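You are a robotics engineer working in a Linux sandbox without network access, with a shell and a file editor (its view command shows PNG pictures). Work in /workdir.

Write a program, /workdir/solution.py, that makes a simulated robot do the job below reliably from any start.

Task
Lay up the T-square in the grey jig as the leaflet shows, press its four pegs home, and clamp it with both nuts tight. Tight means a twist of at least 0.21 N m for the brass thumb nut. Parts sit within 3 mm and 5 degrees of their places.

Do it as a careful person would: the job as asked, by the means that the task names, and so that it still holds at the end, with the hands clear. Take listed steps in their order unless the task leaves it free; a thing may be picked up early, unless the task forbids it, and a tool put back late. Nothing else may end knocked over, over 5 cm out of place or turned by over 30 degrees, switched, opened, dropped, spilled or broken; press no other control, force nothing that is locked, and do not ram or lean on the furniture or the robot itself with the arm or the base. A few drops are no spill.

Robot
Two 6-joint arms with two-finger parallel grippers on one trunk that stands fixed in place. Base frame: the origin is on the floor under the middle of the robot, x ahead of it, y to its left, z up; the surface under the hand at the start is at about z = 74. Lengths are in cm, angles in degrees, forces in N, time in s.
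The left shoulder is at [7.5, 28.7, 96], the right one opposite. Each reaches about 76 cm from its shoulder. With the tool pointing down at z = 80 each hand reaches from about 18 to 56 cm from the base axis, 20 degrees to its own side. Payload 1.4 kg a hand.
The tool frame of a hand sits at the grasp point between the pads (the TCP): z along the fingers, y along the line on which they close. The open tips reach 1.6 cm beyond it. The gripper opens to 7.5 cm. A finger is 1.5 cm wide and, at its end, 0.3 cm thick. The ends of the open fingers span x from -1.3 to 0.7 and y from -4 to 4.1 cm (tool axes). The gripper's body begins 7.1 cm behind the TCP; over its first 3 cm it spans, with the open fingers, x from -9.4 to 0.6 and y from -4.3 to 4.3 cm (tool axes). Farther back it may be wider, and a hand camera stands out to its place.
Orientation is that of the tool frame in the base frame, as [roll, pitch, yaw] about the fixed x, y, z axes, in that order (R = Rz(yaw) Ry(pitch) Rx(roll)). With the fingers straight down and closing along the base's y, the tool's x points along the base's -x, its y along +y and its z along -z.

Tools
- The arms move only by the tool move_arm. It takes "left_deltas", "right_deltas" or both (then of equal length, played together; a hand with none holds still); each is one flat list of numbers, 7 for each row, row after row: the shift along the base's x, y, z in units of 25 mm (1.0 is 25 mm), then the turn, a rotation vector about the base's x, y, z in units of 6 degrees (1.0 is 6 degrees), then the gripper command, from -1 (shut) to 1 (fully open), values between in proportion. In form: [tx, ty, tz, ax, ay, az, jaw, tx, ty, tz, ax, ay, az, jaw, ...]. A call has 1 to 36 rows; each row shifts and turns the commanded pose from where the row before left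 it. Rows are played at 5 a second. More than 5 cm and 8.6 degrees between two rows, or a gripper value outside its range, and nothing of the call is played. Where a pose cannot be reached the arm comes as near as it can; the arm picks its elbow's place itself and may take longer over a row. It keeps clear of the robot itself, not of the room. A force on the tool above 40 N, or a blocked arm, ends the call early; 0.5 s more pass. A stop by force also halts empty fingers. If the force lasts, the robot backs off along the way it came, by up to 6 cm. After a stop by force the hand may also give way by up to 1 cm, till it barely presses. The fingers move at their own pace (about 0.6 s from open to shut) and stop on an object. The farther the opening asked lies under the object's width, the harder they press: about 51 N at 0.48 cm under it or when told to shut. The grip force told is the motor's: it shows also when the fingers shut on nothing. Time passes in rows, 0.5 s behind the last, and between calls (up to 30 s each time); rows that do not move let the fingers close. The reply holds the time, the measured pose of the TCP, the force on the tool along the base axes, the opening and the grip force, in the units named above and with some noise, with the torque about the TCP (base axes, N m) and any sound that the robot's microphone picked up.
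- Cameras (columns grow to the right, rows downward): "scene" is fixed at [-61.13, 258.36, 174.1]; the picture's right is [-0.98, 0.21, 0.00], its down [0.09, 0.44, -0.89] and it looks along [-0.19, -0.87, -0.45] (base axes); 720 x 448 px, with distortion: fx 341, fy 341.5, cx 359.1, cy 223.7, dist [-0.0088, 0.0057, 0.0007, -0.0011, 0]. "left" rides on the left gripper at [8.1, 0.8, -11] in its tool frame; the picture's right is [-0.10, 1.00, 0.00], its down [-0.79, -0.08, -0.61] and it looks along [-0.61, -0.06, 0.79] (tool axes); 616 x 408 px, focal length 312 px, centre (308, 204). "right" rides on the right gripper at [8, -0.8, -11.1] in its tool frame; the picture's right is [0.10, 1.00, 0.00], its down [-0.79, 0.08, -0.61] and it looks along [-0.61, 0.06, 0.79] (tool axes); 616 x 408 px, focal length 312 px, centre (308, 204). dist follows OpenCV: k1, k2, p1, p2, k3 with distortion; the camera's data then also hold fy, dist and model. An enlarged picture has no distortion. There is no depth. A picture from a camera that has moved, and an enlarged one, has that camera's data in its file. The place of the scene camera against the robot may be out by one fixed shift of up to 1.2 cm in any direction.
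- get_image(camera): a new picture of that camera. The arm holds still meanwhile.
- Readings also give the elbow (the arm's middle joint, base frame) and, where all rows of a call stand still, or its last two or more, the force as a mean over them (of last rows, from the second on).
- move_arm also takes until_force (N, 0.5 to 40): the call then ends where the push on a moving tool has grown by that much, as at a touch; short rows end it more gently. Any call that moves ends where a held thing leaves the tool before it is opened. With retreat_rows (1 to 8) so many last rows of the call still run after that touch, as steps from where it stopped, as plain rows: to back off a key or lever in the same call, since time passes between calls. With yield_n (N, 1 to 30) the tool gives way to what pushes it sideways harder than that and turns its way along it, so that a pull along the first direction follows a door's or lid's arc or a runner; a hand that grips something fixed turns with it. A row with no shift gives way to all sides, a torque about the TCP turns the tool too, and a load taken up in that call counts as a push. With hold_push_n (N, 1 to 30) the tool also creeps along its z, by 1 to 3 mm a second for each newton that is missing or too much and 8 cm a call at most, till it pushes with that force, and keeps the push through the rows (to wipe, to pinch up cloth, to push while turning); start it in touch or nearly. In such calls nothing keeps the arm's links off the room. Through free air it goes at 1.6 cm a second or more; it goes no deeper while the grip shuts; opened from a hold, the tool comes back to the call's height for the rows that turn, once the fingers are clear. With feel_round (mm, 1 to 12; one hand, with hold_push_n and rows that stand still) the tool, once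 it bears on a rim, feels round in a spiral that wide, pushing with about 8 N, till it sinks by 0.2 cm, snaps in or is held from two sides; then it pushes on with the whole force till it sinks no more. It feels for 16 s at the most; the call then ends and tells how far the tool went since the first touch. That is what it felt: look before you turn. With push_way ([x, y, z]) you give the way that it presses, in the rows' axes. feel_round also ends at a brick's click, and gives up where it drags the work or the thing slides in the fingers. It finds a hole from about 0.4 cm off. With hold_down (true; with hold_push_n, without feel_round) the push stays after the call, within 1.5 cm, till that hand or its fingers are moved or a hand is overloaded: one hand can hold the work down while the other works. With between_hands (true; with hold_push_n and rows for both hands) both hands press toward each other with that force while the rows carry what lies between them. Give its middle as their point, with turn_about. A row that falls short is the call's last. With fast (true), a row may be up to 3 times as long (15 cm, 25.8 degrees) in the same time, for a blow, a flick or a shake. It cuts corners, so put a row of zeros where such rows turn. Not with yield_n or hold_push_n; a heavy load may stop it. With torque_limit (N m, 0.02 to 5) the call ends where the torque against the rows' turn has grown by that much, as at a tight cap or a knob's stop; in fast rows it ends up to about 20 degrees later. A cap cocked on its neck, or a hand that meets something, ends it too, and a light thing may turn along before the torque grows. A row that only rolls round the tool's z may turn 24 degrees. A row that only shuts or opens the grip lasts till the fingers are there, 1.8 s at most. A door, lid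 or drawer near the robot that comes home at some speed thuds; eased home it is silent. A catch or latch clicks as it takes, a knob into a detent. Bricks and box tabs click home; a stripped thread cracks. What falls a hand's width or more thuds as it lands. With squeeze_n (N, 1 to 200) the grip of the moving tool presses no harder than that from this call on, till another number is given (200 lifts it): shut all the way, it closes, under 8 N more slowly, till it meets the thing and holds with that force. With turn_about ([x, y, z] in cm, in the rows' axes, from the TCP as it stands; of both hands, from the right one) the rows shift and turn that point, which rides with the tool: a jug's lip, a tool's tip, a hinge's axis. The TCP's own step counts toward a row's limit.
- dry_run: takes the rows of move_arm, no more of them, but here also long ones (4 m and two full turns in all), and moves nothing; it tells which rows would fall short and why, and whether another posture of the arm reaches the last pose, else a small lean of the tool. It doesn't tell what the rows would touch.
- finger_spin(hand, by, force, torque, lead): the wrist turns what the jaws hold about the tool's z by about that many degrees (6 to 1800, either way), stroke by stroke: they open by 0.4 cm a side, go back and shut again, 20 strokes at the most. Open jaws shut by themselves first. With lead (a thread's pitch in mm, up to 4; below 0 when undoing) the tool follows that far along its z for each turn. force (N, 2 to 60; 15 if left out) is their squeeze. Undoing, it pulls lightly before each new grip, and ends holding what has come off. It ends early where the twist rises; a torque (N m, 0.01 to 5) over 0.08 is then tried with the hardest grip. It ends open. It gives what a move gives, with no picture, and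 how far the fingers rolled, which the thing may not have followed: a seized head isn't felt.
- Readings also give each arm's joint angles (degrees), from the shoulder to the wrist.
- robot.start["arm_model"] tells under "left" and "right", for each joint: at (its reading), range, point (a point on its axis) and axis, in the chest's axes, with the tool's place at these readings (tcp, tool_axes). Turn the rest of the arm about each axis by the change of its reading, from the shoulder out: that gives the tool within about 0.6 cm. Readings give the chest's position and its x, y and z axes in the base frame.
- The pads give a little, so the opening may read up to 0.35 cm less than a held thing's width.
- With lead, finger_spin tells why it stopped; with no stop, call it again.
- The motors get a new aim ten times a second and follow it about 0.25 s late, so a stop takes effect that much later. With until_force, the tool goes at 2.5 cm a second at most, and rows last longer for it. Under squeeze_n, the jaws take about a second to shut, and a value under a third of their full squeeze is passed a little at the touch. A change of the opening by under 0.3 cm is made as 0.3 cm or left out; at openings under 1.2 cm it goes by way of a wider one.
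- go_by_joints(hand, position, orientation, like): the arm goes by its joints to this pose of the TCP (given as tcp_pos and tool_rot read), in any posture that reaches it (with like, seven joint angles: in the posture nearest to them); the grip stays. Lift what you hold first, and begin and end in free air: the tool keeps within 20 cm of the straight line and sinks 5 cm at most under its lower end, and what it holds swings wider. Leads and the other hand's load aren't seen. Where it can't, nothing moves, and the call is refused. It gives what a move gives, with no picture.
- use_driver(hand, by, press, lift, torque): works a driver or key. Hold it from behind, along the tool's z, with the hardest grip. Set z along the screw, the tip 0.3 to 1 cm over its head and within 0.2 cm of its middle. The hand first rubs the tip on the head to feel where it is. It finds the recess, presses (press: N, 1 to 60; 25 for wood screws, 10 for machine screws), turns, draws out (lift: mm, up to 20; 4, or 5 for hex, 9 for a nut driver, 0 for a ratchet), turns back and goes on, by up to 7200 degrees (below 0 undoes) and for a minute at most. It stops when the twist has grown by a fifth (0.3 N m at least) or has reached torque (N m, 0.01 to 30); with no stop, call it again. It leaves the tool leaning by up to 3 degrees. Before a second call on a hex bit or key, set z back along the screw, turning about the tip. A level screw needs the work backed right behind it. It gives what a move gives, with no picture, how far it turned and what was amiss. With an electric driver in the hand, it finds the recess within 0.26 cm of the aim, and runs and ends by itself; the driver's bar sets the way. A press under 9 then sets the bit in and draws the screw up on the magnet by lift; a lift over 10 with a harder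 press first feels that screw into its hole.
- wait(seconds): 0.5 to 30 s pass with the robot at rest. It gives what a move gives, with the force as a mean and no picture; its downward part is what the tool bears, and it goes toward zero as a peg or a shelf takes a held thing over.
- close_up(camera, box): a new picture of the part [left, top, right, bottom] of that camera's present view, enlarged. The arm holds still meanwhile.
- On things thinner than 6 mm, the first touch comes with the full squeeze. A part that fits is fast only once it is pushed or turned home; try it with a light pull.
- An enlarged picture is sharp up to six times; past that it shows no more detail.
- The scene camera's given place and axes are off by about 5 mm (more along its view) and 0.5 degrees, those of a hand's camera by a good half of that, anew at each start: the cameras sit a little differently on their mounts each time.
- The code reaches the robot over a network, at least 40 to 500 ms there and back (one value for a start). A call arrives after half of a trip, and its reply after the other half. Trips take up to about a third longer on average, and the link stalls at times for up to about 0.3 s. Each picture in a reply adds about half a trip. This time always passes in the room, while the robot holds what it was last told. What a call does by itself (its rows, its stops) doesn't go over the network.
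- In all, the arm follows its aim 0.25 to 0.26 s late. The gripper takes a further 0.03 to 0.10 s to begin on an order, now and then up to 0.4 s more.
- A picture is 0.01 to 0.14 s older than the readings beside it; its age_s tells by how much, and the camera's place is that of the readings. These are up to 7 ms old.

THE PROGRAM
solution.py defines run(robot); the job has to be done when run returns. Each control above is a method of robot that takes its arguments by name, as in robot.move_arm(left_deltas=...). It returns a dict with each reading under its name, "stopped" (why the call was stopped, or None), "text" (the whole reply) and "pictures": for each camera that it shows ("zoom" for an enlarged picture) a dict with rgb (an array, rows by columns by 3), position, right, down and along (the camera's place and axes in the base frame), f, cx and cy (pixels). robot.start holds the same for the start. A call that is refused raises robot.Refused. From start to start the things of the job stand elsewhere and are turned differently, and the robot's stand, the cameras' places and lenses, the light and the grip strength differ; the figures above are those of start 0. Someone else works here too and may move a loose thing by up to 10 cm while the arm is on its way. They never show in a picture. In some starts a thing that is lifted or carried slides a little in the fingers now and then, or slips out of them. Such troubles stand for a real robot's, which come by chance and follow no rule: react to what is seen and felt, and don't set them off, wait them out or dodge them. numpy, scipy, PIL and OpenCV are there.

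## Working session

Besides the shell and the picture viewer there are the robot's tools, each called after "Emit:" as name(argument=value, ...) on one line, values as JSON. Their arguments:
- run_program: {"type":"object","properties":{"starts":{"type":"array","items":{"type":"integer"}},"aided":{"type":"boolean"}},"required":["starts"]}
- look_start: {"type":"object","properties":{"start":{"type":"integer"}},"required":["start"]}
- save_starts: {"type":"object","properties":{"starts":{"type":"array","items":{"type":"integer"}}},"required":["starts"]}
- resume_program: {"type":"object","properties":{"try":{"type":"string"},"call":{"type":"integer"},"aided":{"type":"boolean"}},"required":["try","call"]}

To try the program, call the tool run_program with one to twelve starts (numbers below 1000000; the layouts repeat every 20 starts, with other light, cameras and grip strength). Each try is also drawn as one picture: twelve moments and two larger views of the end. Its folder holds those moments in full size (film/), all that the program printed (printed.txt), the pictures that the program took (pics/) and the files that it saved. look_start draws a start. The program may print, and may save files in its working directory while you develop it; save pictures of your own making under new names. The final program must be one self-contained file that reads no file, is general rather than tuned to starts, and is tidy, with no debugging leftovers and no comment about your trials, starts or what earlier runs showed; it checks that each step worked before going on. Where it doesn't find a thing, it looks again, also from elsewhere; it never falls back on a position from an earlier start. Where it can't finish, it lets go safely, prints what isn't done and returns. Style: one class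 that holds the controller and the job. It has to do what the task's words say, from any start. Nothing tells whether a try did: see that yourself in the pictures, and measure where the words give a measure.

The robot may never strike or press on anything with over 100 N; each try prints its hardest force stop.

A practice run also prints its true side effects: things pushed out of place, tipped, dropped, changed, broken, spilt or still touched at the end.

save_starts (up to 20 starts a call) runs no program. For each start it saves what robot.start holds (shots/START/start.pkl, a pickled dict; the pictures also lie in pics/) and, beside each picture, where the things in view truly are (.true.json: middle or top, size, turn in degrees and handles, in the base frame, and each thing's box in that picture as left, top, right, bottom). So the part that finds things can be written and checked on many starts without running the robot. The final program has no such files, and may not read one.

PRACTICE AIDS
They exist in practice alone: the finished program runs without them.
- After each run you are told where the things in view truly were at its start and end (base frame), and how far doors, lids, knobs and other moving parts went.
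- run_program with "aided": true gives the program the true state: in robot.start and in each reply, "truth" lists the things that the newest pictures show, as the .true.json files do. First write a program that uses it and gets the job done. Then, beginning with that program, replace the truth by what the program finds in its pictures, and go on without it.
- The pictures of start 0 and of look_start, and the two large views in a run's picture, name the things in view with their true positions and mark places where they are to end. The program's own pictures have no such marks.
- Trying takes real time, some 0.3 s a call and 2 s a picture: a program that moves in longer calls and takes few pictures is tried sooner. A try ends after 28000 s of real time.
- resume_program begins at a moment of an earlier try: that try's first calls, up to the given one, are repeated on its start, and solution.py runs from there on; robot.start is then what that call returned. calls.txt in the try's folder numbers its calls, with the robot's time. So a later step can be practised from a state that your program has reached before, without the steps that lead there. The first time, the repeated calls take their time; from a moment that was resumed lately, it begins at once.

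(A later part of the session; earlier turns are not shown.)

```bash
cd /workdir && cat src/g_*.py
```

```text
    # ------------------------------------------------------------ following things

    def scene(self):
        return [self.jig] * (self.jig.pose is not None) + self.parts + self.fixtures

    def put_jig(self, where):
        self.jig.pose = where
        for part in self.parts:
            if part.seat is not None:
                part.pose = where @ part.seat

    def track(self, shots, things, pivot, spread, shifts):
        """The share of their edges that is met, and the move that takes things to where the shots show them.

        The first shot is searched through these shifts, which are given in the pivot's frame.
        """
        shot, view, grippers = shots[0], shots[0].views[0], [self.gripper(hand) for hand in self.hands]
        others = self.scene() + grippers
        points, along = map(np.vstack, zip(*[outline(thing, shot.camera[:3, 3], others) for thing in things]))
        seen = in_frame(view, pixels(view, apply(inv(shot.camera), points)))
        if seen.sum() < 10:
            return 0, np.eye(4)
        shifts = shifts @ pivot[:3, :3].T
        field = edge_field(view, cover(shot, view, [shot.gripper]), 1.5)
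        merit = scan(shot, view, field, *thin(points[seen], along[seen], 250), shifts)
        merit = merit * (1 - 0.15 * (norm(shifts, axis=1) / (norm(shifts, axis=1).max() + 1e-9)) ** 2)
        lands = pixels(view, apply(inv(shot.camera), thin(points[seen], along[seen], 9)[0] + shifts[:, None]))
        coarse = [Record(camera=one.camera, views=one.views[:1]) for one in shots]
        best = 0, np.eye(4)
        for rank in range(5):
            peak = merit.argmax() if rank else norm(shifts, axis=1).argmin()
            merit[norm(lands - lands[peak], axis=2).max(1) < (4 if rank else 2)] = -1
            for rounds in ((3, 2.5, 2, 2), (7, 6, 5, 4, 4, 3, 3, 2, 2))[:1 + (rank in (1, 2))]:
                move = align(coarse, things, others, pivot, spread, rounds, shift(*shifts[peak]))[0]
                move, met, _ = align(shots, things, others, pivot, spread, (2, 1.5, 1.5, 1, 1), move)
                if met > best[0] + 0.01:
                    best = met, move
            if rank and best[0] > 0.86:
                break
        return best

    def fit_jig(self, shot):
        """As track, for the jig with what lies in it."""
        things = [self.jig] + [part for part in self.parts if part.seat is not None]
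        return self.track([shot], things, self.jig.pose @ shift(0, HEAD / 2, BED), (0.7, 0.7, 0.4, 0.6, 0.6, 2),
                          grid(span(1.2, 0.1), span(1.2, 0.1), [0]))

    def jig_move(self, shot):
        """The move that takes the jig to where the shot shows it."""
        met, move = self.fit_jig(shot)
        self.jig.lost = met < 0.5
        if self.jig.lost:
            raise RuntimeError("the jig is not where it was")
        return move

    def see_jig(self, shot):
        self.put_jig(self.jig_move(shot) @ self.jig.pose)

    def side_view(self, hand, part):
        """A shot of a part from the watching hand, its camera corrected by the jig in the picture."""
        shot = self.look(hand, box_of(part, 2.5))
        shot.camera = inv(self.jig_move(shot)) @ shot.camera
        return shot

    def see_loose(self, shot, part, reach, rise=0.25):
        """Finds a part within reach of where it is expected, and by about rise above or below."""
        spread = 0.7, 0.7, rise, 2 * rise, 2 * rise, 3
        met, move = self.track([shot], [part], part.pose, spread,
                               grid(span(reach, 0.1), span(reach, 0.1), span(2 * rise, 0.125)))
        part.lost = met < SEEN
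        if part.lost:
            raise RuntimeError(f"the {part.kind} is not where it was")
        part.pose = move @ part.pose

    def see_height(self, shot, part):
        """How far a peg or a nut in the jig stands above its seat."""
        met, move = self.track([shot], [part], part.pose, (0.03, 0.03, 1, 0.3, 0.3, 8), grid([0], [0], span(1.3, 0.03)))
        if met < 0.5:
            raise RuntimeError(f"the {part.kind} is not at its place")
        return (move @ part.pose - part.pose)[2, 3]

    def see_held(self, hand, *shots):
        """Measures how the held part sits in the fingers, where it may have slid or tipped."""
        part, pivot, fits = hand.held, self.tool(hand) @ shift(0.4, 0, 1.2), []
        for reach, tip in [(0.7, 0)] + [(1.4, tip) for tip in (3, -3, 6, -6, 12, -12, 20, -20)]:
            part.pose = pivot @ turn(Y, tip) @ inv(pivot) @ self.tool(hand) @ hand.grip
            met, move = self.track(shots, [part], pivot, (0.3, 0.06, 0.3, 0.5, 2, 0.5),
                                   grid(span(reach, 0.07), [0], span(reach, 0.07)))
            fits.append((met - 0.006 * abs(tip), met, move @ part.pose))
            if met > (0.76 if part.size[0] > 10 else 0.6):
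                break
        _, met, where = max(fits, key=lambda fit: fit[0])
        part.lost = met < SEEN
        hand.grip = hand.grip if part.lost else inv(self.tool(hand)) @ where
        part.pose = self.tool(hand) @ hand.grip
        if part.lost:
            raise RuntimeError(f"the {part.kind} is not as it was in the fingers")

    def check_load(self, hand):
        self.see_held(hand, self.look(hand, apply(self.tool(hand), grid((-3, 3), (-3, 3), (0, 3)))))

    def see_work(self, hand, marks, watcher=None):
        """Measures the jig and the held part against each other, most finely round the part's marks."""
        shot = self.look(hand, *[apply(hand.held.pose, mark + AROUND) for mark in marks])
        self.see_jig(shot)
        self.see_held(hand, *[self.side_view(watcher, hand.held)] if watcher else [], shot)

    # ------------------------------------------------------------ moving things

    def clearance(self, tool, width, things, load=()):
        """How far a hand with this opening, and its load, keep from things and from the board."""
        movers = [Record(shape=gripper_shape(round(width, 1), True), pose=tool), *load]
        lowest = min(apply(mover.pose, corners)[:, 2].min() for mover in movers for corners, _ in mover.shape.solids)
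        return min([lowest - self.floor + 0.6] + [apart(mover, thing) for mover in movers for thing in things])

    def raised(self, hand, angles, height):
        """These joint angles with the tool lifted by about so much, by the shoulder alone."""
        return angles + np.eye(6)[SHOULDER] * np.degrees(height / forward(hand.arm, angles)[1][2, SHOULDER])

    def rise(self, hand, height, step=1.0):
        """Lifts the tool straight up or, near the limits of the joints, by the shoulder alone."""
        goal = shift(z=height) @ self.tool(hand)
        if self.solve(hand, goal, hand.angles)[1] > 8:
            return self.travel(hand, goal, step=step)
        path = np.linspace(hand.angles, self.raised(hand, hand.angles, height), int(height / step) + 2)
        self.play((hand, self.lead(hand, path[1:])), hold=2)

    def route(self, hand, goal):
        """Goes up, across and down to a tool pose, as low as the things on the way allow."""
        last, room = self.solve(hand, goal)
        if room < -6:
            raise RuntimeError(f"the {hand.side} hand cannot get to {goal[:3, 3].round(1)}")
        here, things = self.tool(hand), [thing for thing in self.scene() if thing is not hand.held]
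        things += [self.gripper(other) for other in self.hands if other is not hand]
        width = max(hand.width, 3.75 * (hand.jaw + 1))
        for height in min(here[2, 3], goal[2, 3]) + np.arange(0, 20, 1.0):
            corners = [self.raised(hand, angles, max(height - end[2, 3], 0)) for angles, end in ((hand.angles, here), (last, goal))]
            count = max(norm((goal - here)[:3, 3]) / 2.5, np.abs(corners[1] - corners[0]).max() / 6)
            across = np.linspace(*corners, int(count) + 2)
            tools = (self.tool(hand, angles) for angles in across)
            if all(self.clearance(tool, width, things, [placed(hand.held, tool @ hand.grip)] if hand.held else []) > 1.3
                   for tool in tools):
                break
        up, down = (np.linspace(a, b, int(np.ceil(np.abs(b - a).max() / 2)) + 1)[1:]
                    for a, b in ((hand.angles, corners[0]), (corners[1], last)))
        aims = self.lead(hand, np.vstack([up, across[1:], down]))
        for corner in (len(aims) - len(down), len(up)):
            aims[corner:corner] = aims[corner - 1:corner]
        self.play((hand, aims), hold=2)
        self.anchor(hand, hand.aim)

    def stand(self, hand, where):
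        if norm((where - self.tool(hand))[:3, 3]) > 3:
            self.route(hand, where)

    def park(self, hand):
        self.stand(hand, pointing((36, 30 * hand.aside, 94), 0, 5))

    def watch(self, hand, place):
        """Puts a hand where its camera sees a place in the jig from its own side, out of the other's way."""
        hand.jaw = 1.0
        self.stand(hand, pointing(apply(self.jig.pose, place), -65 * hand.aside, 36) @ shift(5, 0, -24))

    def slide_jig(self, goal):
        """Slides the jig over the board, holding it by the fences at its head and at its tail."""
        holds = tipped((-7.9, HEAD, 2.5), 0, 5), tipped((0, TAIL - 0.6, 2.5), 90, 14)
        for hand, hold in zip(self.hands, holds):
            hand.jaw = 1.0
            self.route(hand, shift(z=4) @ self.jig.pose @ hold)
            self.see_jig(self.look(hand))
            self.travel(hand, self.jig.pose @ hold, step=1)
        self.set_jaw(0, *self.hands)
        if any(abs(hand.width - 5.4) > 0.5 for hand in self.hands):
            raise RuntimeError("the jig's fences are not in the fingers")
        move = levelled(goal) @ inv(levelled(self.jig.pose))
        move[2, 3] = 0
        ends = [move @ self.tool(hand) for hand in self.hands]
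        for pull in (3, 4, 5, 6):
            misses = [(end - self.tool(hand))[:3, 3] * (1, 1, 0) for hand, end in zip(self.hands, ends)]
            if norm(misses, axis=1).max() < 0.5:
                break
            plans = [(hand, self.lead(hand, self.trace(hand, [end], norm(miss) / 12 + 0.01), pull * miss / max(norm(miss), 0.5)))
                     for hand, end, miss in zip(self.hands, ends, misses)]
            self.play(*plans, hold=2)
        self.relax(*self.hands)
        self.set_jaw(7.5, *self.hands)
        self.put_jig(move @ self.jig.pose)
        for hand in self.hands[::-1]:
            self.rise(hand, 6, 2)
        self.see_jig(self.look(self.hands[0]))
        if norm(gap(goal, self.jig.pose)[:2]) > 1.2:
            raise RuntimeError("the jig did not slide all the way")

    def ease(self, hand, part, where, grip, opening):
        """How comfortable a grip is with the part at this pose: one at best, below zero if unfit."""
        tool = where @ grip
        if roll_of(hand.arm, tool) > 112:
            return -9
        angles, room = self.solve(hand, tool)
        room = min(room / 15, (angles[ELBOW] - ELBOW_STRAIGHT) / 36, 1)
        if room < 0:
            return room
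        return room * min(self.clearance(tool, opening, [thing for thing in self.scene() if thing.shape is not part.shape]) / 0.5, 1)

    def best_turn(self, hand, part, where, grip, gape):
        """The ease of a grip, and the part's pose, for the best of the turns at which it looks the same."""
        turns = [where @ turn(Z, yaw) for yaw in np.arange(0, 360, part.period)]
        eases = [(self.ease(hand, part, one, grip, part.size[1] + gape), one) for one in turns]
        return max(eases, key=lambda one: one[0] - 0.002 * roll_of(hand.arm, one[1] @ grip))

    def choose_grip(self, part, seat):
        """The merit, hand, grip and turned pose of the part that serve best where it lies and at its seat."""
        low, spots = GRIPS[part.kind]
        choices = []
        for hand in self.hands:
            for spot, tilt in grid(spots, np.arange(2, 42, 4)):
                grip = tipped((spot, 0, low), 0, tilt)
                lying, where = self.best_turn(hand, part, part.pose, grip, 1.8)
                seated = self.best_turn(hand, part, self.jig.pose @ seat, grip, 0.8)[0] if lying > 0 else lying
                merit = 0.85 * min(lying, seated) + 0.15 * max(lying, seated) - 0.002 * tilt - 0.02 * spots.index(spot)
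                choices.append((merit, hand, grip, where))
        return max(choices, key=lambda choice: choice[0])

    def steepest(self, hand, place, heading, offset=shift(-0.66, 0, -1.6), room=10):
        """The steepest tool pose, by offset from a place, that leaves the joints so many degrees of room."""
        tools = [pointing(place, heading, tilt) @ offset for tilt in range(10, 56)]
        return next((tool for tool in tools if self.solve(hand, tool)[1] > room), tools[-1])

    def views(self, hand, place, *details):
        """Shots of a place from above, from one side after another."""
        self.park(self.other(hand))
        for aside in (0, -35, 35):
            self.route(hand, self.steepest(hand, place, bearing(hand.arm, place) + aside, shift(5, 0, -18)))
            yield self.look(hand, *details)

    def second_looks(self, hand, place, *details):
        """A shot from where the hand is, and then others from above."""
        yield self.look(hand, *details)
        yield from self.views(hand, place, *details)

    def nearest_hand(self, place):
        return min(self.hands, key=lambda hand: norm(hand.arm.points[0] - place))

    def see_lying(self, shot, part, roughs):
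        """The merit and pose of the best fit of a part near these rough poses, flat or propped up at a side or an end."""
        view, tip, fits = shot.views[0], np.degrees(np.arctan(BATTEN / part.size[0])), [(0, roughs[0])]
        field = edge_field(view, cover(shot, view, [shot.gripper]), 1.0)
        for roll, pitch in [(0, 0), (0, tip), (0, -tip), (0, 2 * tip), (0, -2 * tip), (25, 0), (-25, 0)]:
            for rough in roughs:
                part.pose = rough @ turn(X, roll) @ turn(Y, pitch)
                met, move = self.track([shot], [part], part.pose, (1, 1, 0.4, 0.6 + abs(roll) / 5, 0.6 + min(abs(pitch), 5), 3),
                                       grid(span(1.2, 0.15), span(1.2, 0.15), [0]))
                part.pose = move @ part.pose
                if met > SEEN and abs((part.pose - rough)[2, 3]) < 1.5 and lean_of(part.pose) < 34:
                    merit = agreement(shot, field, part, self.scene() + [shot.gripper])
                    fits.append((merit - 0.003 * lean_of(part.pose), part.pose))
            if max(merit for merit, _ in fits) > 0.62:
                break
        return max(fits, key=lambda fit: fit[0])

    def seek(self, part):
        """Looks for a part round the place where it should be, until one look is sure or two agree."""
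        others, expected, shots, guesses = [thing for thing in self.scene() if thing is not part], part.pose, [], []
        area = np.outer((1, 1), (-1, 1)) * (12 + part.size[0] / 2)
        for shot in self.views(self.nearest_hand(expected[:3, 3]), expected[:3, 3]):
            shots.append(shot)
            planes = [flat(*expected[:2, 3], self.floor + level) for level in LEVELS[:2 if len(shots) == 1 else None]]
            planes += [expected] * bool(1 < lean_of(expected) < 20 and expected[2, 3] < self.floor + STACK)
            finds = sorted((search(shots, others, part, plane, area, 1)[0] for plane in planes), key=lambda one: -one[0])
            merit, where = self.see_lying(shot, part, [where for merit, where in finds[:3] if merit > finds[0][0] - 0.15])
            confirmed = any(norm((where - guess)[:3, 3]) < 1.2 for guess in guesses)
            part.lost = merit < (0.4 if confirmed else 0.5 + 0.01 * lean_of(where))
            part.pose = expected if part.lost else where
            if not part.lost:
                return
            guesses += [where] * int(merit > 0.33)
        raise RuntimeError(f"the {part.kind} was not found")

    def seek_jig(self):
        """Looks for the jig where it should be, and wherever its colours show."""
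        expected = self.jig.pose
        for shot in self.views(next((hand for hand in self.hands if hand.held), self.hands[0]), expected[:3, 3]):
            fits = []
            for rough in [expected] + [found[0] for found in [self.spot_jig(shot, 0.4)] if found]:
                self.put_jig(rough)
                met, move = self.fit_jig(shot)
                fits.append((met, move @ rough))
            met, where = max(fits, key=lambda fit: fit[0])
            self.jig.lost = met < 0.6
            self.put_jig(expected if self.jig.lost else where)
            if not self.jig.lost:
                return
        raise RuntimeError("the jig was not found")

    def press(self, hand, goal, force, step=0.35):
        """Goes slowly to a tool pose, and there builds up a push."""
        path = self.trace(hand, [goal], step)
        aims = self.lead(hand, path)
        self.play((hand, aims + [aims[-1] + self.effort(hand, path[-1], force * share) for share in np.linspace(0, 1, 5)]))

    def grasp(self, hand, part, goal):
        """Brings the open fingers from close by to a tool pose, and shuts them on a part."""
        want = self.solve(hand, goal, hand.angles)[0]
        self.settle(hand, want, self.leverage(hand, want, apply(goal, [(0, 0, 1.6)]), (0.6, 0.6, 1), 2), 0.08)
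        askew = untwist(inv(self.tool(hand)) @ goal)
        self.set_jaw(0, hand)
        part.lost = not -0.5 < hand.width - part.size[1] < 0.3
        if part.lost:
            raise RuntimeError(f"the {part.kind} is not between the fingers")
        return askew

    def pick(self, hand, part, grip):
        """Takes a part up, with the tool at this pose in the part's frame."""
        hand.jaw = (part.size[1] + 1.8) / 3.75 - 1
        self.route(hand, shift(z=3.5) @ part.pose @ grip)
        self.see_loose(self.look(hand, box_of(part, 1.5)), part, 1.8)
        self.travel(hand, shift(z=0.2) @ part.pose @ grip, step=0.8)
        self.see_loose(self.look(hand, apply(self.tool(hand), grid((-3, 3), (-3, 3), [1.6]))), part, 0.4)
        askew = self.grasp(hand, part, part.pose @ grip)
        hand.held, hand.grip, part.home = part, twist(askew * (1, 0, 1, 0, 1, 0)) @ inv(grip), part.pose
        self.rise(hand, 2.5, 0.6)
        self.check_load(hand)

    def line_up(self, hand, entry, marks, within, watcher=None):
        """Hovers where the shoulder alone, going down, takes the held part to a pose in the jig.

        marks are the points of the part that have to meet their guides. Returns the shoulder's way.
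        """
        for attempt in range(6):
            want, room = self.solve(hand, self.jig.pose @ entry @ inv(hand.grip))
            if room < 1:
                break
            rates = self.leverage(hand, want, apply(self.jig.pose @ entry, marks))
            arc = rates[:, SHOULDER]
            way = arc @ rates @ (want - hand.angles) / (arc @ arc)
            rates = rates - 0.88 * np.outer(arc, arc @ rates) / (arc @ arc)
            want = self.raised(hand, want, 1.0)
            miss = norm(rates @ (want - hand.angles))
            if attempt > 1 and miss < (within + 0.015 * attempt if attempt < 5 else 0.2):
                return way
            if attempt == 0:
                self.route(hand, shift(z=0.9) @ self.tool(hand, want))
            else:
                self.settle(hand, want, rates, within)
            self.see_work(hand, marks, watcher)
        raise RuntimeError(f"the {hand.held.kind} does not come into line over its place")

    def dip(self, hand, way, depth):
        """Turns the shoulder alone by way, and on till the tool should be lower by depth."""
        goal = self.raised(hand, hand.angles + way * np.eye(6)[SHOULDER], -depth)
        self.play((hand, self.lead(hand, np.linspace(hand.angles, goal, 9)[1:])), hold=2)

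    def release(self, hand):
        self.relax(hand)
        hand.held = None
        self.set_jaw(hand.width + 0.9, hand)
        self.rise(hand, 3)

    def put_back(self, hand):
        """Lays the held part down where it was taken from."""
        part, goal = hand.held, hand.held.home @ inv(hand.grip)
        self.route(hand, shift(z=2.5) @ goal)
        self.press(hand, goal, -2 * Z)
        self.release(hand)
        part.pose = part.home

    def shove(self, hand, start, way):
        """Sets the shut finger tips down at a tool pose and pushes them along a level way and back."""
        hand.jaw = -1.0
        self.route(hand, shift(z=3) @ start)
        self.travel(hand, start, step=0.8)
        self.travel(hand, shift(*way) @ start, step=0.3)
        self.travel(hand, shift(*-0.8 * unit(way)) @ self.tool(hand), step=0.4)
        self.rise(hand, 4)
```

```bash
cd /workdir && cat src/h_*.py
```

```text
    # ------------------------------------------------------------ laying up

    def every(self, kind):
        return [part for part in self.parts if part.kind == kind]

    def next_part(self, kind, seat):
        """The part of this kind that is in a hand, or else the loose one nearest to the seat."""
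        loose = [part for part in self.every(kind) if part.seat is None]
        return min(loose, key=lambda part: norm((part.pose - self.jig.pose @ seat)[:3, 3])
                   * all(hand.held is not part for hand in self.hands))

    def fetch(self, part, seat, watched=False):
        """Gets a part into a hand, while the other hand stands back or watches the seat.

        Returns the hand, and the seat turned to suit its grip.
        """
        hand = next((hand for hand in self.hands if hand.held is part), None)
        if hand and part.lost:
            try:
                self.check_load(hand)
            except RuntimeError:
                self.put_back(hand)
        if hand is None or hand.held is None:
            if part.lost:
                self.seek(part)
            merit, hand, grip, part.pose = self.choose_grip(part, seat)
            if merit < 0.1:
                raise RuntimeError(f"no hand can take the {part.kind} to its place")
        if watched:
            self.watch(self.other(hand), seat[:3, 3] + 2 * Z)
        else:
            self.park(self.other(hand))
        if hand.held is None:
            self.pick(hand, part, grip)
        return hand, inv(self.jig.pose) @ self.best_turn(hand, part, self.jig.pose @ seat, inv(hand.grip), 0.8)[1]

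    def off_seat(self, part, seat, marks):
        """How far the part's marks lie beside their places, and how far above them, at the most."""
        misses = apply(inv(self.jig.pose) @ part.pose, marks) - apply(seat, marks)
        return norm(misses[:, :2], axis=1).max(), misses[:, 2].max()

    def insert(self, hand, seat, mouth, marks):
        """Lines the held part up over guides that begin at the height of mouth, and lowers it to a seat."""
        part, depth = hand.held, mouth - 0.07 - seat[2, 3]
        way = self.line_up(hand, shift(z=depth) @ seat, marks, 0.055)
        goal = shift(z=-depth) @ self.tool(hand, hand.angles + way * np.eye(6)[SHOULDER])
        self.dip(hand, way, np.clip(depth, 0.4, 0.8))
        if depth > 1:
            self.see_work(hand, marks)
            if self.off_seat(part, seat, marks)[1] > depth - 0.15:
                raise RuntimeError(f"the {part.kind} stands on the edge of its place")
            goal = self.jig.pose @ seat @ inv(hand.grip)
        self.press(hand, goal, -3 * Z, 0.25)
        self.see_work(hand, marks)
        tips_below = np.clip(-apply(inv(hand.grip), (0.66, 0, 1.6))[2], 0, 0.35)
        if self.off_seat(part, seat, marks)[1] > 0.36 + tips_below:
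            raise RuntimeError(f"the {part.kind} does not lie flat in its place")

    def see_laid(self, shot, part, seat, reach):
        """Measures where a part lies in the jig, near a seat and at its height. Returns that pose."""
        known, part.seat, part.pose = part.seat, None, self.jig.pose @ seat
        try:
            self.see_jig(shot)
            part.pose = self.jig.pose @ seat
            self.see_loose(shot, part, reach, 0.02)
        finally:
            part.seat = known
        found = inv(self.jig.pose) @ part.pose
        return flat(*found[:2, 3], seat[2, 3], yaw_of(found))

    def count_in(self, part, seat):
        """From now on the part belongs to the jig and moves with it."""
        part.seat, part.pose = seat, self.jig.pose @ seat

    def lay(self, kind, seat, mouth, marks, slack=0.25):
        """Lays a part at a seat in the jig, and sees that it lies there after letting go."""
        part, marks = self.next_part(kind, seat), np.outer(marks, X)
        hand, seat = self.fetch(part, seat)
        self.insert(hand, seat, mouth, marks)
        self.release(hand)
        for shot in self.second_looks(hand, part.pose[:3, 3], *[apply(part.pose, mark + AROUND) for mark in marks]):
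            with contextlib.suppress(RuntimeError):
                found = self.see_laid(shot, part, seat, slack + 0.3)
                if self.off_seat(part, seat, marks)[0] < slack:
                    return self.count_in(part, seat if kind == "nut" else found)
        raise RuntimeError(f"the {kind} is not in its place")

    def draw_jig(self):
        """Draws the jig nearer, since its far stud lies beyond the reach of both hands."""
        head = self.jig.home @ shift(y=HEAD)
        self.slide_jig(shift(-np.clip(head[0, 3] - 46, 0, 7)) @ head @ turn(Z, -9) @ shift(y=-HEAD))

    def rake(self, stem):
        """Hooks the shut finger tips behind the stem's tail and swings it about its head, toward the robot."""
        hand = self.nearest_hand(apply(stem.pose, TAIL * X))
        near = np.sign(apply(inv(stem.pose), hand.arm.points[0])[1])
        board = np.clip(apply(stem.pose, 8.4 * X)[2] - BATTEN, self.floor, self.floor + 0.5)
        hand.jaw = -1.0
        self.park(self.other(hand))

        def swung(degrees):
            head = flat(*apply(stem.pose, 8.4 * X)[:2], board + BATTEN, yaw_of(stem.pose) - near * degrees)
            return head @ turn(Y, -2.3) @ shift(-8.4)

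        swings, grip = np.arange(-15, 45), tipped((-13, 0, 0.05), 0, 34)
        eases = np.array([self.ease(hand, stem, swung(swing), grip, 5.6) for swing in swings])
        swing = swings[eases > eases.max() - 0.3].mean()
        if swing > 0:
            tips = [apply(stem.pose, (-11, -near * behind, -0.35)) for behind in (4.0, 3.8, 3.6, 3.4)]
            end, push = apply(swung(swing), (-11, -near * 2.3, -0.6)), 0 * Z
        else:   # too near for a hook: the tips drag it back by its top
            tips, end, push = [apply(stem.pose, (-12, 0, 0.5))], apply(swung(swing), (-12, 0, 0.5)), -7 * Z
        starts = [self.solve(hand, self.steepest(hand, tip, 8 * near)) for tip in tips]
        first = next((angles for angles, room in starts if room > 7), starts[-1][0])
        last = self.solve(hand, self.steepest(hand, end, 8 * near, room=20))[0]
        self.route(hand, self.tool(hand, self.raised(hand, first, 3)))
        self.dip(hand, (first - hand.angles)[SHOULDER], 0)
        self.play((hand, self.lead(hand, np.linspace(first, last, 24)[1:], 1.5 * unit(end - tips[0]) + push)), hold=2)
        self.relax(hand)
        self.rise(hand, 3)
        stem.pose = swung(swing)
        self.seek(stem)

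    def lay_stem(self):
        """Lays the stem in the jig a little short of its stop, holding it by its tail."""
        stem, seat = self.every("stem")[0], shift(y=-2) @ STEM_SEAT
        if not any(hand.held for hand in self.hands):
            self.seek(stem)
            for enough in (0.6, 0.6, 0.5, 0.35, 0.2):
                if self.choose_grip(stem, seat)[0] > enough:
                    break
                self.rake(stem)
        self.lay("stem", seat, FENCE, (-11, -2), slack=1.0)

    def see_stem(self, hand, seat):
        """Measures the stem, which is expected at a seat, against the jig."""
        stem, head = self.every("stem")[0], apply(self.jig.pose, (0, HEAD, 4))
        self.count_in(stem, seat)
        self.route(hand, self.steepest(hand, head, -20 * hand.aside, shift(2, 0, -6)))
        shot = self.look(hand, apply(self.jig.pose, grid((-8, 8), (HEAD - 3, HEAD + 3), [4])))
        self.count_in(stem, self.see_laid(shot, stem, seat, 2.2))

    def push_stem_home(self):
        """Pushes the stem by its tail end against the stop at the head."""
        stem, hand = self.every("stem")[0], self.nearest_hand(apply(self.jig.pose, TAIL * Y))
        for beyond in (1.7, 2.1, 2.5):
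            tail, short = stem.seat[1, 3] - 14, STEM_SEAT[1, 3] - stem.seat[1, 3]
            self.shove(hand, self.jig.pose @ tipped((0, tail - 2, 2.7), 90, 33), (short + beyond) * self.jig.pose[:3, 1])
            self.see_stem(hand, shift(y=short) @ stem.seat)
            if stem.seat[1, 3] > STEM_SEAT[1, 3] - 0.1:
                return
        raise RuntimeError("the stem does not lie against its stop")

    def lay_filler(self, side):
        """Pushes the stem's head out of the bay on this side (1: the far one), and lays a filler there."""
        stem, hand = self.every("stem")[0], self.nearest_hand(apply(self.jig.pose, TAIL * Y))
        for attempt in range(4):
            inside, edge = side * apply(stem.seat, 12 * X)[0], apply(stem.seat, (8, -1.9 * side, 0))[0]
            if inside < (-0.15 if side > 0 else 0.1) or any(one.held for one in self.hands):
                return self.lay("filler", shift(4.75 if side > 0 else -4.81, HEAD, 3.55), FENCE, (-2.85, 2.85))
            start, way = (edge + 1.3, inside + 1.0) if side > 0 else (edge - 2.0, inside + 1.7)
            self.shove(hand, self.jig.pose @ tipped((start, 7, 2.8), 0, 30), -side * (way + 0.3 * attempt) * self.jig.pose[:3, 0])
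            self.see_stem(hand, STEM_SEAT)
        raise RuntimeError("the stem lies in the filler's way")

    def peg_seat(self, bore):
        """The seat of a peg, under the hole in the red cheek that is nearest to this place along the head."""
        holes = apply(self.every("red cheek")[0].seat, np.outer(BORES, X))
        return shift(*holes[np.abs(holes[:, 0] - bore).argmin(), :2], PEG_HOME)

    def drive(self, hand):
        """Presses the held peg down ever harder, until it is heard to snap home, and lets go."""
        for force in range(7, 32, 4):
            if "snap" not in self.heard:
                self.play((hand, [hand.angles + self.effort(hand, hand.angles, -force * Z)]), hold=3)
        self.release(hand)

    def set_peg(self, bore):
        """Sets a peg into its hole, with the other hand watching from the side, and presses it down."""
        marks, peg = np.zeros((1, 3)), self.next_part("peg", self.peg_seat(bore))
        hand, seat = self.fetch(peg, shift(z=0.3) @ self.peg_seat(bore), watched=True)
        seat, self.heard = shift(z=-0.3) @ seat, ""
        self.dip(hand, self.line_up(hand, shift(z=STACK - 0.05 - PEG_HOME) @ seat, marks, 0.04, self.other(hand)), 0.8)
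        self.see_jig(self.look(hand, box_of(peg, 2)))
        if self.off_seat(peg, seat, marks)[1] > 1.6:
            raise RuntimeError("the peg stands on the edge of its hole")
        self.press(hand, self.jig.pose @ shift(z=0.6) @ seat @ inv(hand.grip), -3 * Z, 0.25)
        self.off_seat(peg, seat, marks)
        self.drive(hand)
        self.count_in(peg, seat)

    def see_proud(self, hand, part):
        """How far a peg or a nut stands above its seat."""
        for shot in self.second_looks(hand, part.pose[:3, 3], box_of(part, 2)):
            with contextlib.suppress(RuntimeError):
                self.see_jig(shot)
                return self.see_height(shot, part)
        raise RuntimeError(f"the {part.kind} is not at its place")

    def check_peg(self, bore):
        """Sees that a peg is home, and grips and presses it again while it is not."""
        peg = min(self.every("peg"), key=lambda peg: norm((peg.pose - self.jig.pose @ self.peg_seat(bore))[:3, 3]))
        hand = min(self.hands, key=lambda hand: norm((self.tool(hand) - peg.pose)[:3, 3]))
        for _ in range(3):
            proud = self.see_proud(hand, peg)
            if proud < (0.25 if "snap" in self.heard else 0.12):
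                return
            _, hand, grip, where = self.choose_grip(placed(peg, shift(z=proud) @ peg.pose), shift(z=0.3) @ peg.seat)
            self.park(self.other(hand))
            hand.jaw, self.heard, hold = 2.6 / 3.75 - 1, "", inv(self.jig.pose) @ where @ grip
            self.route(hand, shift(z=2.5) @ self.jig.pose @ hold)
            self.see_jig(self.look(hand, box_of(peg, 2)))
            self.travel(hand, self.jig.pose @ hold, step=0.8)
            self.grasp(hand, peg, self.jig.pose @ hold)
            self.drive(hand)
        raise RuntimeError("the peg does not go home")

    # ------------------------------------------------------------ clamping

    def nut_on(self, side):
        return max(self.every("nut"), key=lambda nut: side * nut.seat[0, 3])

    def choose_stroke(self, nut):
        """The hand, its first pose in the nut's frame, and the degrees of the longest easy stroke."""
        choices = []
        for hand in self.hands:
            headings = bearing(hand.arm, nut.pose[:3, 3]) - yaw_of(nut.pose) + span(90, 7.5)
            for tilt in range(14, 44, 4):
                grip = tipped((tilt / 60 - 0.8, 0, 0.75), 0, tilt)
                easy = [heading for heading in headings if self.ease(hand, nut, nut.pose @ turn(Z, heading), grip, 4.9) > 0.7]
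                sweep = (len(easy) - 1) // 4 * 30
                if sweep > 0:
                    choices.append((sweep + 5 * hand.aside - 0.1 * tilt, hand, turn(Z, np.mean(easy) + sweep / 2) @ grip, sweep))
        if not choices:
            raise RuntimeError("no hand can turn the nut")
        return max(choices, key=lambda choice: choice[0])[1:]

    def see_nut(self, hand, nut):
        """Shifts the jig to where a look at this nut puts it."""
        expected = nut.pose
        self.play((hand, []), hold=3)
        try:
            self.see_loose(self.look(hand, box_of(nut, 1)), nut, 1.0)
        finally:
            self.jig.lost = nut.lost
        self.put_jig(shift(*(nut.pose - expected)[:3, 3]) @ self.jig.pose)

    def swing(self, hand, nut, first, angles, **options):
        """Takes the tool round a nut, through these clockwise angles from its first pose."""
        path = [hand.angles]
        for angle in angles:
            path.append(self.solve(hand, nut.pose @ turn(Z, -angle) @ first, path[-1])[0])
        return self.play((hand, self.lead(hand, np.array(path[1:]))), **options)

    def work_nut(self, nut, squeeze, stroke):
        """Grips a nut again and again for a stroke, until stroke(hand, first pose, degrees) says enough."""
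        hand, first, sweep = self.choose_stroke(nut)
        self.park(self.other(hand))
        hand.jaw = 4.9 / 3.75 - 1
        self.route(hand, shift(z=2.5) @ nut.pose @ first)
        self.see_nut(hand, nut)
        self.travel(hand, nut.pose @ first, step=0.8)
        for count in itertools.count(1):
            if nut.turned > 1.6 * FREE_RUN:
                raise RuntimeError("the nut does not come down on the bar")
            want = self.solve(hand, nut.pose @ first, hand.angles)[0]
            self.settle(hand, want, self.leverage(hand, want, [nut.pose[:3, 3]], (0.6, 0.6, 1), 2), 0.24)
            self.set_jaw(0, hand, squeeze=squeeze)
            if not 2.5 < hand.width < 3.1:
                raise RuntimeError("the nut is not between the fingers")
            before = self.tool(hand)
            try:
                enough = stroke(hand, first, sweep)
            finally:
                made = -wrap(yaw_of(self.tool(hand) @ inv(before)) + 90) + 90
                nut.turned += made
                nut.seat[2, 3] = max(NUT_START - nut.turned / 360 * PITCH, NUT_HOME - 0.05)
                self.put_jig(self.jig.pose)
            self.anchor(hand, hand.angles)
            self.set_jaw(4.9, hand)
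            if enough:
                break
            self.swing(hand, nut, first, np.linspace(made, 0, int(abs(made) / 15) + 3)[1:], fast=True)
            if count % 6 == 0:
                self.see_nut(hand, nut)
        self.rise(hand, 2.5)
        return hand

    def run_down(self, side, degrees=np.inf):
        """Spins a nut down in a light grip, until it has made so many degrees in all or is snug."""
        nut = self.nut_on(side)

        def stroke(hand, first, sweep):
            left = degrees - nut.turned
            sweep = np.clip(left, 15, sweep)
            if nut.turned + sweep < FREE_RUN - 150:
                return self.swing(hand, nut, first, np.arange(15, sweep + 1, 15), fast=True)
            return self.swing(hand, nut, first, np.arange(7.5, sweep + 1, 7.5), torque_limit=0.13) or left < sweep + 15

        self.work_nut(nut, 10, stroke)

    def tighten(self, side):
        """Turns a nut on in a hard grip, by small steps, until the wrist reads the full twist."""
        nut = self.nut_on(side)

        def stroke(hand, first, sweep):
            angle, step = wrap(yaw_of(nut.pose @ first @ inv(self.tool(hand)))), 1.0
            while angle < sweep and hand.torque[2] < TIGHT:
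                angle, before = angle + step, self.tool(hand)
                self.swing(hand, nut, first, [angle])
                step = min(step + 1, 3) if yaw_of(before @ inv(self.tool(hand))) > 0.7 * step else 1.0
            return hand.torque[2] >= TIGHT

        hand = self.work_nut(nut, 200, stroke)
        if nut.seat[2, 3] + self.see_proud(hand, nut) > NUT_HOME + 0.3:
            raise RuntimeError("the nut is not down on the bar")

    def return_jig(self):
        if norm(gap(self.jig.home, self.jig.pose)[:2]) > 1.2:
            self.slide_jig(self.jig.home)

    # ------------------------------------------------------------ the job as a whole

    def steps(self):
        """Each step in words, its method and that method's arguments, in the leaflet's order."""
        return [("find the jig and the parts", self.find_things),
                ("draw the jig within reach", self.draw_jig),
                ("lay the dark cheek", self.lay, "dark cheek", shift(0, HEAD, BED), FENCE, (-7.2, 7.2)),
                ("lay the stem", self.lay_stem),
                ("push the stem to its stop", self.push_stem_home),
                ("lay the far filler", self.lay_filler, 1),
                ("lay the near filler", self.lay_filler, -1),
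                ("lay the red cheek", self.lay, "red cheek", shift(0, HEAD, 4.05), FENCE, (-7.2, 7.2)),
                *[step for number, bore in enumerate(BORES[::-1], 1) for step in (
                    (f"set peg {number} in", self.set_peg, bore), (f"press peg {number} home", self.check_peg, bore))],
                ("lay the bar", self.lay, "bar", shift(0, HEAD, STACK), STUD_TOP + 0.15, (-STUD, STUD)),
                ("set the far nut on", self.lay, "nut", shift(STUD, HEAD, NUT_START), STUD_TOP, [0]),
                ("set the near nut on", self.lay, "nut", shift(-STUD, HEAD, NUT_START), STUD_TOP, [0]),
                ("run the far nut down", self.run_down, 1, FREE_RUN),
                ("run the near nut down snug", self.run_down, -1),
                ("make the far nut snug", self.run_down, 1),
                ("tighten the far nut", self.tighten, 1),
                ("tighten the near nut", self.tighten, -1)]

    def regroup(self):
        """After a mishap: lets go of all but a carried part, lifts the hands and finds the jig again."""
        for hand in self.hands:
            self.anchor(hand, hand.angles)
            if hand.held and hand.width < hand.held.size[1] - 0.5:
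                hand.held.lost, hand.held = True, None
            if not hand.held and hand.jaw == -1 and hand.width > 0.3:
                self.set_jaw(hand.width + 1.2, hand)
            if self.tool(hand)[2, 3] < self.floor + 11:
                self.rise(hand, 3.5)
        if self.jig.lost:
            self.seek_jig()

    def attempt(self, name, step, *arguments):
        """Does a step, and after a mishap tries it again. Returns whether it is done."""
        for count in range(TRIES):
            try:
                if count:
                    self.regroup()
                step(*arguments)
                return True
            except (RuntimeError, ValueError, self.robot.Refused) as mishap:
                print(f"While trying to {name}: {mishap}.")
        return False

    def clear_hands(self):
        self.regroup()
        for hand in self.hands:
            if hand.held:
                self.put_back(hand)
        for hand in self.hands:
            self.park(hand)

    def run(self):
        for hand in self.hands:
            self.find_mount(hand)
        undone = self.steps()
        while undone and self.attempt(*undone[0]):
            undone.pop(0)
        undone = [step[0] for step in undone]
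        closing = [("put down what the hands hold", self.clear_hands)] * bool(undone)
        closing += [("slide the jig back", self.return_jig)] * (self.jig.home is not None)
        undone += [step[0] for step in closing + [("take the hands away", self.clear_hands)] if not self.attempt(*step)]
        print("Not done: " + "; ".join(undone) + "." if undone else "The T-square is laid up, pegged and clamped.")


def run(robot):
    TSquareJob(robot).run()
```

```bash
cd /workdir && cat devhook.py common.py exp_full.py exp.py off.py vs.py
```

```text
import pickle, time, sys, base64, os
np.set_printoptions(precision=2,suppress=True,linewidth=170)
DEG=np.array([1,1,1,57.3,57.3,57.3])
class Tap:
    def __init__(s,robot,n=0): s.r=robot; s.start=robot.start; s.n=n; s.Refused=robot.Refused
    def __getattr__(s,name):
        def f(**k):
            try: r=getattr(s.r,name)(**k)
            except s.Refused as e: log('   [refused]',s.n,name,e); raise
            s.n+=1
            if r.get('stopped'): log('   [stop]',s.n,r['stopped'])
            for key in r:
                if 'reach' in key: log('   [reach]',s.n,key,r[key])
            snd=[l for l in r['text'].split('\n') if 'sound' in l.lower() or 'heard' in l.lower() or 'micro' in l.lower()]
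            if snd: log('   [snd]',s.n,snd)
            return r
        return f
_LOG=open('log.txt','w')
def log(*a): print(*a,file=_LOG,flush=True)
_mv=make_view
def make_view(p):
    v=_mv(p); v.rgb=p['rgb']; return v
_al=align
METS=[]
def align(*a,**k):
    r=_al(*a,**k); METS.append(r[1:]); return r
_tr=TSquareJob.track
DUMP=True
def _track(s,shots,things,pivot,spread,shifts):
    METS.clear()
    met,m=_tr(s,shots,things,pivot,spread,shifts)
    log(f'   see {[x.n for x in shots]} {shots[0].hand.side[0]} {things[0].kind} {met:.2f}/{len(METS)//2}',None if m is None else untwist(inv(pivot)@m@pivot)*DEG)
    for shot in shots if DUMP else []:
        fn=f'see_{shot.n:04d}.pkl'
        rec=pickle.load(open(fn,'rb')) if os.path.exists(fn) else dict(side=shot.hand.side,width=shot.hand.width,tool=shot.gripper.pose,views=[(cv2.imencode('.jpg',v.rgb,[1,95])[1],v.focal,v.centre) for v in shot.views],fits=[])
        sc=s.scene()
        rec['camera']=shot.camera
        rec['fits'].append(dict(camera=shot.camera,grippers=[(h.width,s.tool(h)) for h in s.hands],shots=[x.n for x in shots],scene=[(t.kind,t.pose) for t in sc],things=[[i for i,t in enumerate(sc) if t is u][0] for u in things],move=m,pivot=pivot,spread=spread,shifts=shifts.astype('float16'),met=met))
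        pickle.dump(rec,open(fn,'wb'))
    return met,m
TSquareJob.track=_track
_lk=TSquareJob.look
def _look(s,*a):
    shot=_lk(s,*a); shot.n=s.robot.n; return shot
TSquareJob.look=_look
def checkpoint(s,name):
    st={k:v for k,v in vars(s).items() if k not in('robot','reply')}
    pickle.dump((s.robot.n,st),open(f'ck_{name}.pkl','wb')); log('== checkpoint',name,'call',s.robot.n,'t',s.reply['t'])
def begin(robot):
    if STATE is None: return TSquareJob(Tap(robot))
    n,st=pickle.loads(base64.b64decode(STATE)); s=TSquareJob.__new__(TSquareJob); vars(s).update(st); s.robot=Tap(robot,n); s.reply=robot.start; s.heard=''
    for t in s.parts:
        new=make_part(t.kind)
        for k,v in vars(new).items():
            if k in('shape','size','holes','period') or not hasattr(t,k): setattr(t,k,v)
    s.jig.shape=jig_shape()
    return s
def verbose(*names):
    for name in names:
        def mk(name,f):
            def g(s,*a,**k):
                n,t=s.robot.n,s.reply['t']; r=f(s,*a,**k); log(f'  {name} calls {n}-{s.robot.n} {s.reply["t"]-t:.0f}s',*([r] if isinstance(r,(float,bool,np.bool_)) else [])); return r
            return g
        setattr(TSquareJob,name,mk(name,getattr(TSquareJob,name)))
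verbose('pick','line_up','slide_jig')
_os=TSquareJob.off_seat
def _off(s,p,seat,marks):
    r=_os(s,p,seat,marks); log('  off_seat',p.kind,np.array(r),untwist(inv(s.jig.pose@seat)@p.pose)*DEG); return r
TSquareJob.off_seat=_off
_cg=TSquareJob.choose_grip
def _cgr(s,p,seat):
    r=_cg(s,p,seat); log('  grip',p.kind,round(r[0],2),r[1].side,apply(r[2],[.66,0,1.6]),round(180-lean_of(r[2])),'at',r[3][:3,3],round(yaw_of(r[3]))); return r
TSquareJob.choose_grip=_cgr

_se=search
def search(shots,screens,thing,plane,area,count):
    r=_se(shots,screens,thing,plane,area,count); log('   search',thing.kind,[(round(float(m),2),w[:3,3].round(1).tolist(),round(yaw_of(w))) for m,w in r]); return r
_sp=search_pegs
def search_pegs(*a):
    r=_sp(*a); log('   search pegs',[(round(float(m),2),w[:3,3].round(1).tolist()) for m,w in r]); return r
_pl2=TSquareJob.play
def pl(s,*p,**k):
    _pl2(s,*p,**k); h=p[0][0]; log('    play',s.robot.n,apply(inv(s.jig.pose)@s.tool(h),[.66,0,1.6]),h.force,h.torque,h.width)
def loud(on=True): TSquareJob.play=pl if on else _pl2
def err(s,part,seat): return untwist(inv(s.jig.pose@seat)@part.pose)*DEG
def check(s,R,*parts):
    head=apply(s.jig.pose,[0,HEAD,4])
    s.route(R,s.steepest(R,head,-20*R.aside,shift(2,0,-6)))
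    shot=s.look(R,apply(s.jig.pose,grid((-8,8),(HEAD-3,HEAD+3),[4]))); s.see_jig(shot)
    for p in parts:
        s.see_loose(shot,p,0.8,3); p.seat=inv(s.jig.pose)@p.pose; log('  IN JIG',p.kind,untwist(p.seat)*DEG,apply(p.seat,[14,0,0]) if p.kind=='stem' else '')
def kinds(s,k): return [p for p in s.parts if p.kind==k]
import resource, traceback
_at=TSquareJob.attempt
def _attempt(s,name,step,*a):
    s.index=getattr(s,'index',0)
    checkpoint(s,f'{s.index:02d}'); log('## STEP',s.index,name,'cpu',round(time.process_time()),'real',time.strftime('%H:%M:%S'),'rss',resource.getrusage(0).ru_maxrss//1024)
    def logged(*a):
        try: return step(*a)
        except Exception as e:
            log('!! MISHAP',s.robot.n,repr(e),[f.name for f in traceback.extract_tb(e.__traceback__)][1:]); raise
    r=_at(s,name,logged,*a); s.index+=1
    if s.index>STOP: raise SystemExit
    return r
TSquareJob.attempt=_attempt
_sw=TSquareJob.swing
def _swing(s,hand,nut,first,angles,**k):
    r=_sw(s,hand,nut,first,angles,**k)
    if hand.jaw<-.9: log('   sw',s.robot.n,round(nut.turned),round(angles[-1],1),round(wrap(yaw_of(nut.pose@first@inv(s.tool(hand)))-90)+90,1),hand.width,apply(inv(nut.pose)@s.tool(hand)@inv(turn(Z,-angles[-1])@first),[0,0,0]),hand.force,hand.torque[2])
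    return r
TSquareJob.swing=_swing
_sh=TSquareJob.see_height
def _seeh(s,shot,p):
    r=_sh(s,shot,p); log('  height',p.kind,round(r,2),round(p.seat[2,3],2),s.heard); return r
TSquareJob.see_height=_seeh
_ci=TSquareJob.count_in
def _count(s,p,seat):
    log('  IN',p.kind,seat[:3,3],round(yaw_of(seat),2),apply(seat,[12,0,0]) if p.kind=='stem' else ''); _ci(s,p,seat)
TSquareJob.count_in=_count
_sk=TSquareJob.seek
def _seek(s,p):
    was=p.pose; _sk(s,p); log('  seek',p.kind,was[:3,3],round(yaw_of(was),1),'->',p.pose[:3,3],round(yaw_of(p.pose),1),round(lean_of(p.pose),1))
TSquareJob.seek=_seek
_sj=TSquareJob.slide_jig
def _slide(s,goal):
    _sj(s,goal); log('  jig',s.jig.pose[:3,3],round(yaw_of(s.jig.pose),1),'goal',goal[:3,3],round(yaw_of(goal),1))
TSquareJob.slide_jig=_slide
verbose('drive','rake')
_sl=TSquareJob.see_lying
def _lying(s,shot,p,roughs):
    global log
    keep=log; log=lambda *a:None
    try: r=_sl(s,shot,p,roughs)
    finally: log=keep
    log('   lying',shot.n,p.kind,round(float(r[0]),2),r[1][:3,3],round(yaw_of(r[1]),1),untwist(inv(levelled(r[1]))@r[1])[3:5]*57.3); return r
TSquareJob.see_lying=_lying
_rk=TSquareJob.rake
def _rake(s,stem):
    pl=s.play
    def play(*p,**k):
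        pl(*p,**k); h=p[0][0]
        if s.tool(h)[2,3]<81: log('    play',s.robot.n,apply(s.tool(h),[.66,0,1.6]),h.angles,h.force)
    s.play=play
    try: _rk(s,stem)
    finally: del s.play
TSquareJob.rake=_rake
STOP=99
def run(robot):
    s=begin(robot)
    if STATE is not None:
        s.find_mount=lambda h:None; st=TSquareJob.steps(s)[s.index:]; TSquareJob.steps=lambda s:st; TSquareJob.find_mount=lambda s,h:None; del s.find_mount
    try: s.run()
    except SystemExit: pass
    log('## END',s.robot.n,s.reply['t'],time.process_time())
def run(robot):
    s=begin(robot)
    for h in s.hands: s.find_mount(h)
    s.find_things(); s.draw_jig()
    rnd=np.random.default_rng(int(time.time()*1000)%100000)
    checkpoint(s,'02')
    for i in range(4):
        seat=shift(BORES[3-i],HEAD,PEG_HOME+.3)
        peg=[p for p in s.every('peg')][0]; peg=min(s.every('peg'),key=lambda p:norm((p.pose-s.jig.pose@seat)[:3,3]))
        try: hand,seat=s.fetch(peg,seat)
        except Exception as e: log('fetch failed',repr(e)); s.regroup(); s.parts=[p for p in s.parts if p is not peg]; continue
        goal=shift(z=3.4)@s.jig.pose@seat@inv(hand.grip)
        pl=s.play; frac=rnd.uniform(.05,.7)
        class Drop(Exception): pass
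        def play(plan,**k):
            h,aims=plan; n=max(2,int(len(aims)*frac)); rows=[]
            for j,aim in enumerate(aims[:n+2]):
                h.aim=aim
                for g in between(h.sent,forward(h.arm,aim)[0],4.8,8.4):
                    way,h.sent=gap(g,h.sent),g; rows+=[*way[:3]/2.5,*np.degrees(way[3:])/6,-1 if j<n-1 else -.4]
            h.jaw=-.4; s.read(s.robot.move_arm(**{h.side+'_deltas':rows})); raise Drop
        s.play=play
        try: s.route(hand,goal)
        except Drop: pass
        del s.play
        hand.held=None; peg.lost=True; exp=peg.pose; s.anchor(hand,hand.angles); s.rise(hand,3.5); hand.jaw=1.0
        shots=[]; truths=[]
        for shot in s.views(hand,np.r_[exp[:2,3],s.floor]):
            shots.append(dict(camera=shot.camera,tool=shot.gripper.pose,width=hand.width,views=[(cv2.imencode('.jpg',v.rgb,[1,97])[1],v.focal,v.centre) for v in shot.views]))
            truths.append(s.robot.get_image(camera='scene').get('truth'))
        pickle.dump(dict(shots=shots,truth=truths,expected=exp,scene=[(t.kind,t.pose) for t in s.scene() if t is not peg],floor=s.floor,n=s.robot.n),open(f'drop_{i}.pkl','wb'))
        log('DROP',i,round(frac,2),exp[:3,3],[t for t in truths[-1] if 'peg' in str(t)] if truths[-1] else None)
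        s.parts=[p for p in s.parts if p is not peg]
    for h in s.hands: s.park(h)
import pickle,glob,sys,time
exec(compile(''.join(open(f).read() for f in sorted(glob.glob('/workdir/src/[a-h]_*.py'))),'all','exec'))
from show import sheet
np.set_printoptions(precision=2,suppress=True,linewidth=170)
DEG=np.array([1,1,1,57.3,57.3,57.3])
def load(fn):
    n,st=pickle.load(open(fn,'rb')); s=TSquareJob.__new__(TSquareJob); vars(s).update(st); return s
def part_of(s,k,i=0): return [p for p in s.parts if p.kind==k][i]
# python vs.py RUN n1,n2[:view] cols scale [raw]
from off import *
_sh={}
def shp(k):
    if k not in _sh: _sh[k]=jig_shape() if k=='jig' else socket_shape() if k=='socket' else make_part(k).shape
    return _sh[k]
def loadsee(run,n):
    d=run if '_' in run else glob.glob(f'runs/{int(run):03d}_*')[0][5:]
    r=pickle.load(open(f'runs/{d}/see_{n:04d}.pkl','rb'))
    views=[]
    for b,f,c in r['views']:
        rgb=cv2.imdecode(b,1); v=make_view(dict(rgb=rgb,f=f,cx=c[0],cy=c[1])); v.rgb=rgb; views.append(v)
    shot=Record(camera=r['camera'],views=views,gripper=Record(shape=gripper_shape(round(r['width'],2)),pose=r['tool'],blur=.2))
    return r,shot
def overlay(shot,v,things,others,scale=1):
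    im=cv2.resize((255*(v.rgb[:,:,::-1]/255.)**.75).astype('uint8'),None,fx=scale,fy=scale,interpolation=cv2.INTER_CUBIC)
    cols=((0,255,0),(255,0,255),(0,255,255),(255,255,0),(0,0,255))
    for i,t in enumerate(things):
        P,_=outline(t,shot.camera[:3,3],others); P=apply(inv(shot.camera),P)
        for a,b in pixels(v,P[P[:,2]>1]):
            if abs(a)+abs(b)<3000: cv2.circle(im,(int(((a+.5)*scale-.5)*16),int(((b+.5)*scale-.5)*16)),14,cols[i%5],-1,cv2.LINE_AA,4)
    return cv2.rotate(im,cv2.ROTATE_180)
if __name__=='__main__':
    ims=[];sc=float(sys.argv[4])
    for a in sys.argv[2].split(','):
        n,_,vi=a.partition(':'); r,shot=loadsee(sys.argv[1],int(n))
        scene=[Record(kind=k,shape=shp(k),pose=p) for k,p in r['fits'][-1]['scene']]; th=[]
        for f in r['fits']:
            for i in f['things']:
                scene[i].pose=r['camera']@inv(f.get('camera',r['camera']))@(np.eye(4) if f['move'] is None else f['move'])@f['scene'][i][1]; th.append(scene[i])
        scene+=[Record(shape=gripper_shape(round(w,2)),pose=p) for w,p in f.get('grippers',[])]
        for k in ([int(c) for c in vi] if vi else range(len(shot.views))):
            im=overlay(shot,shot.views[k],th if len(sys.argv)<6 else [],scene+[shot.gripper],sc); cv2.putText(im,f'{n}:{k}',(5,20),0,.6,(0,255,0),2); ims.append(im)
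    sheet(ims,int(sys.argv[3]),'v/a.png',1)
```

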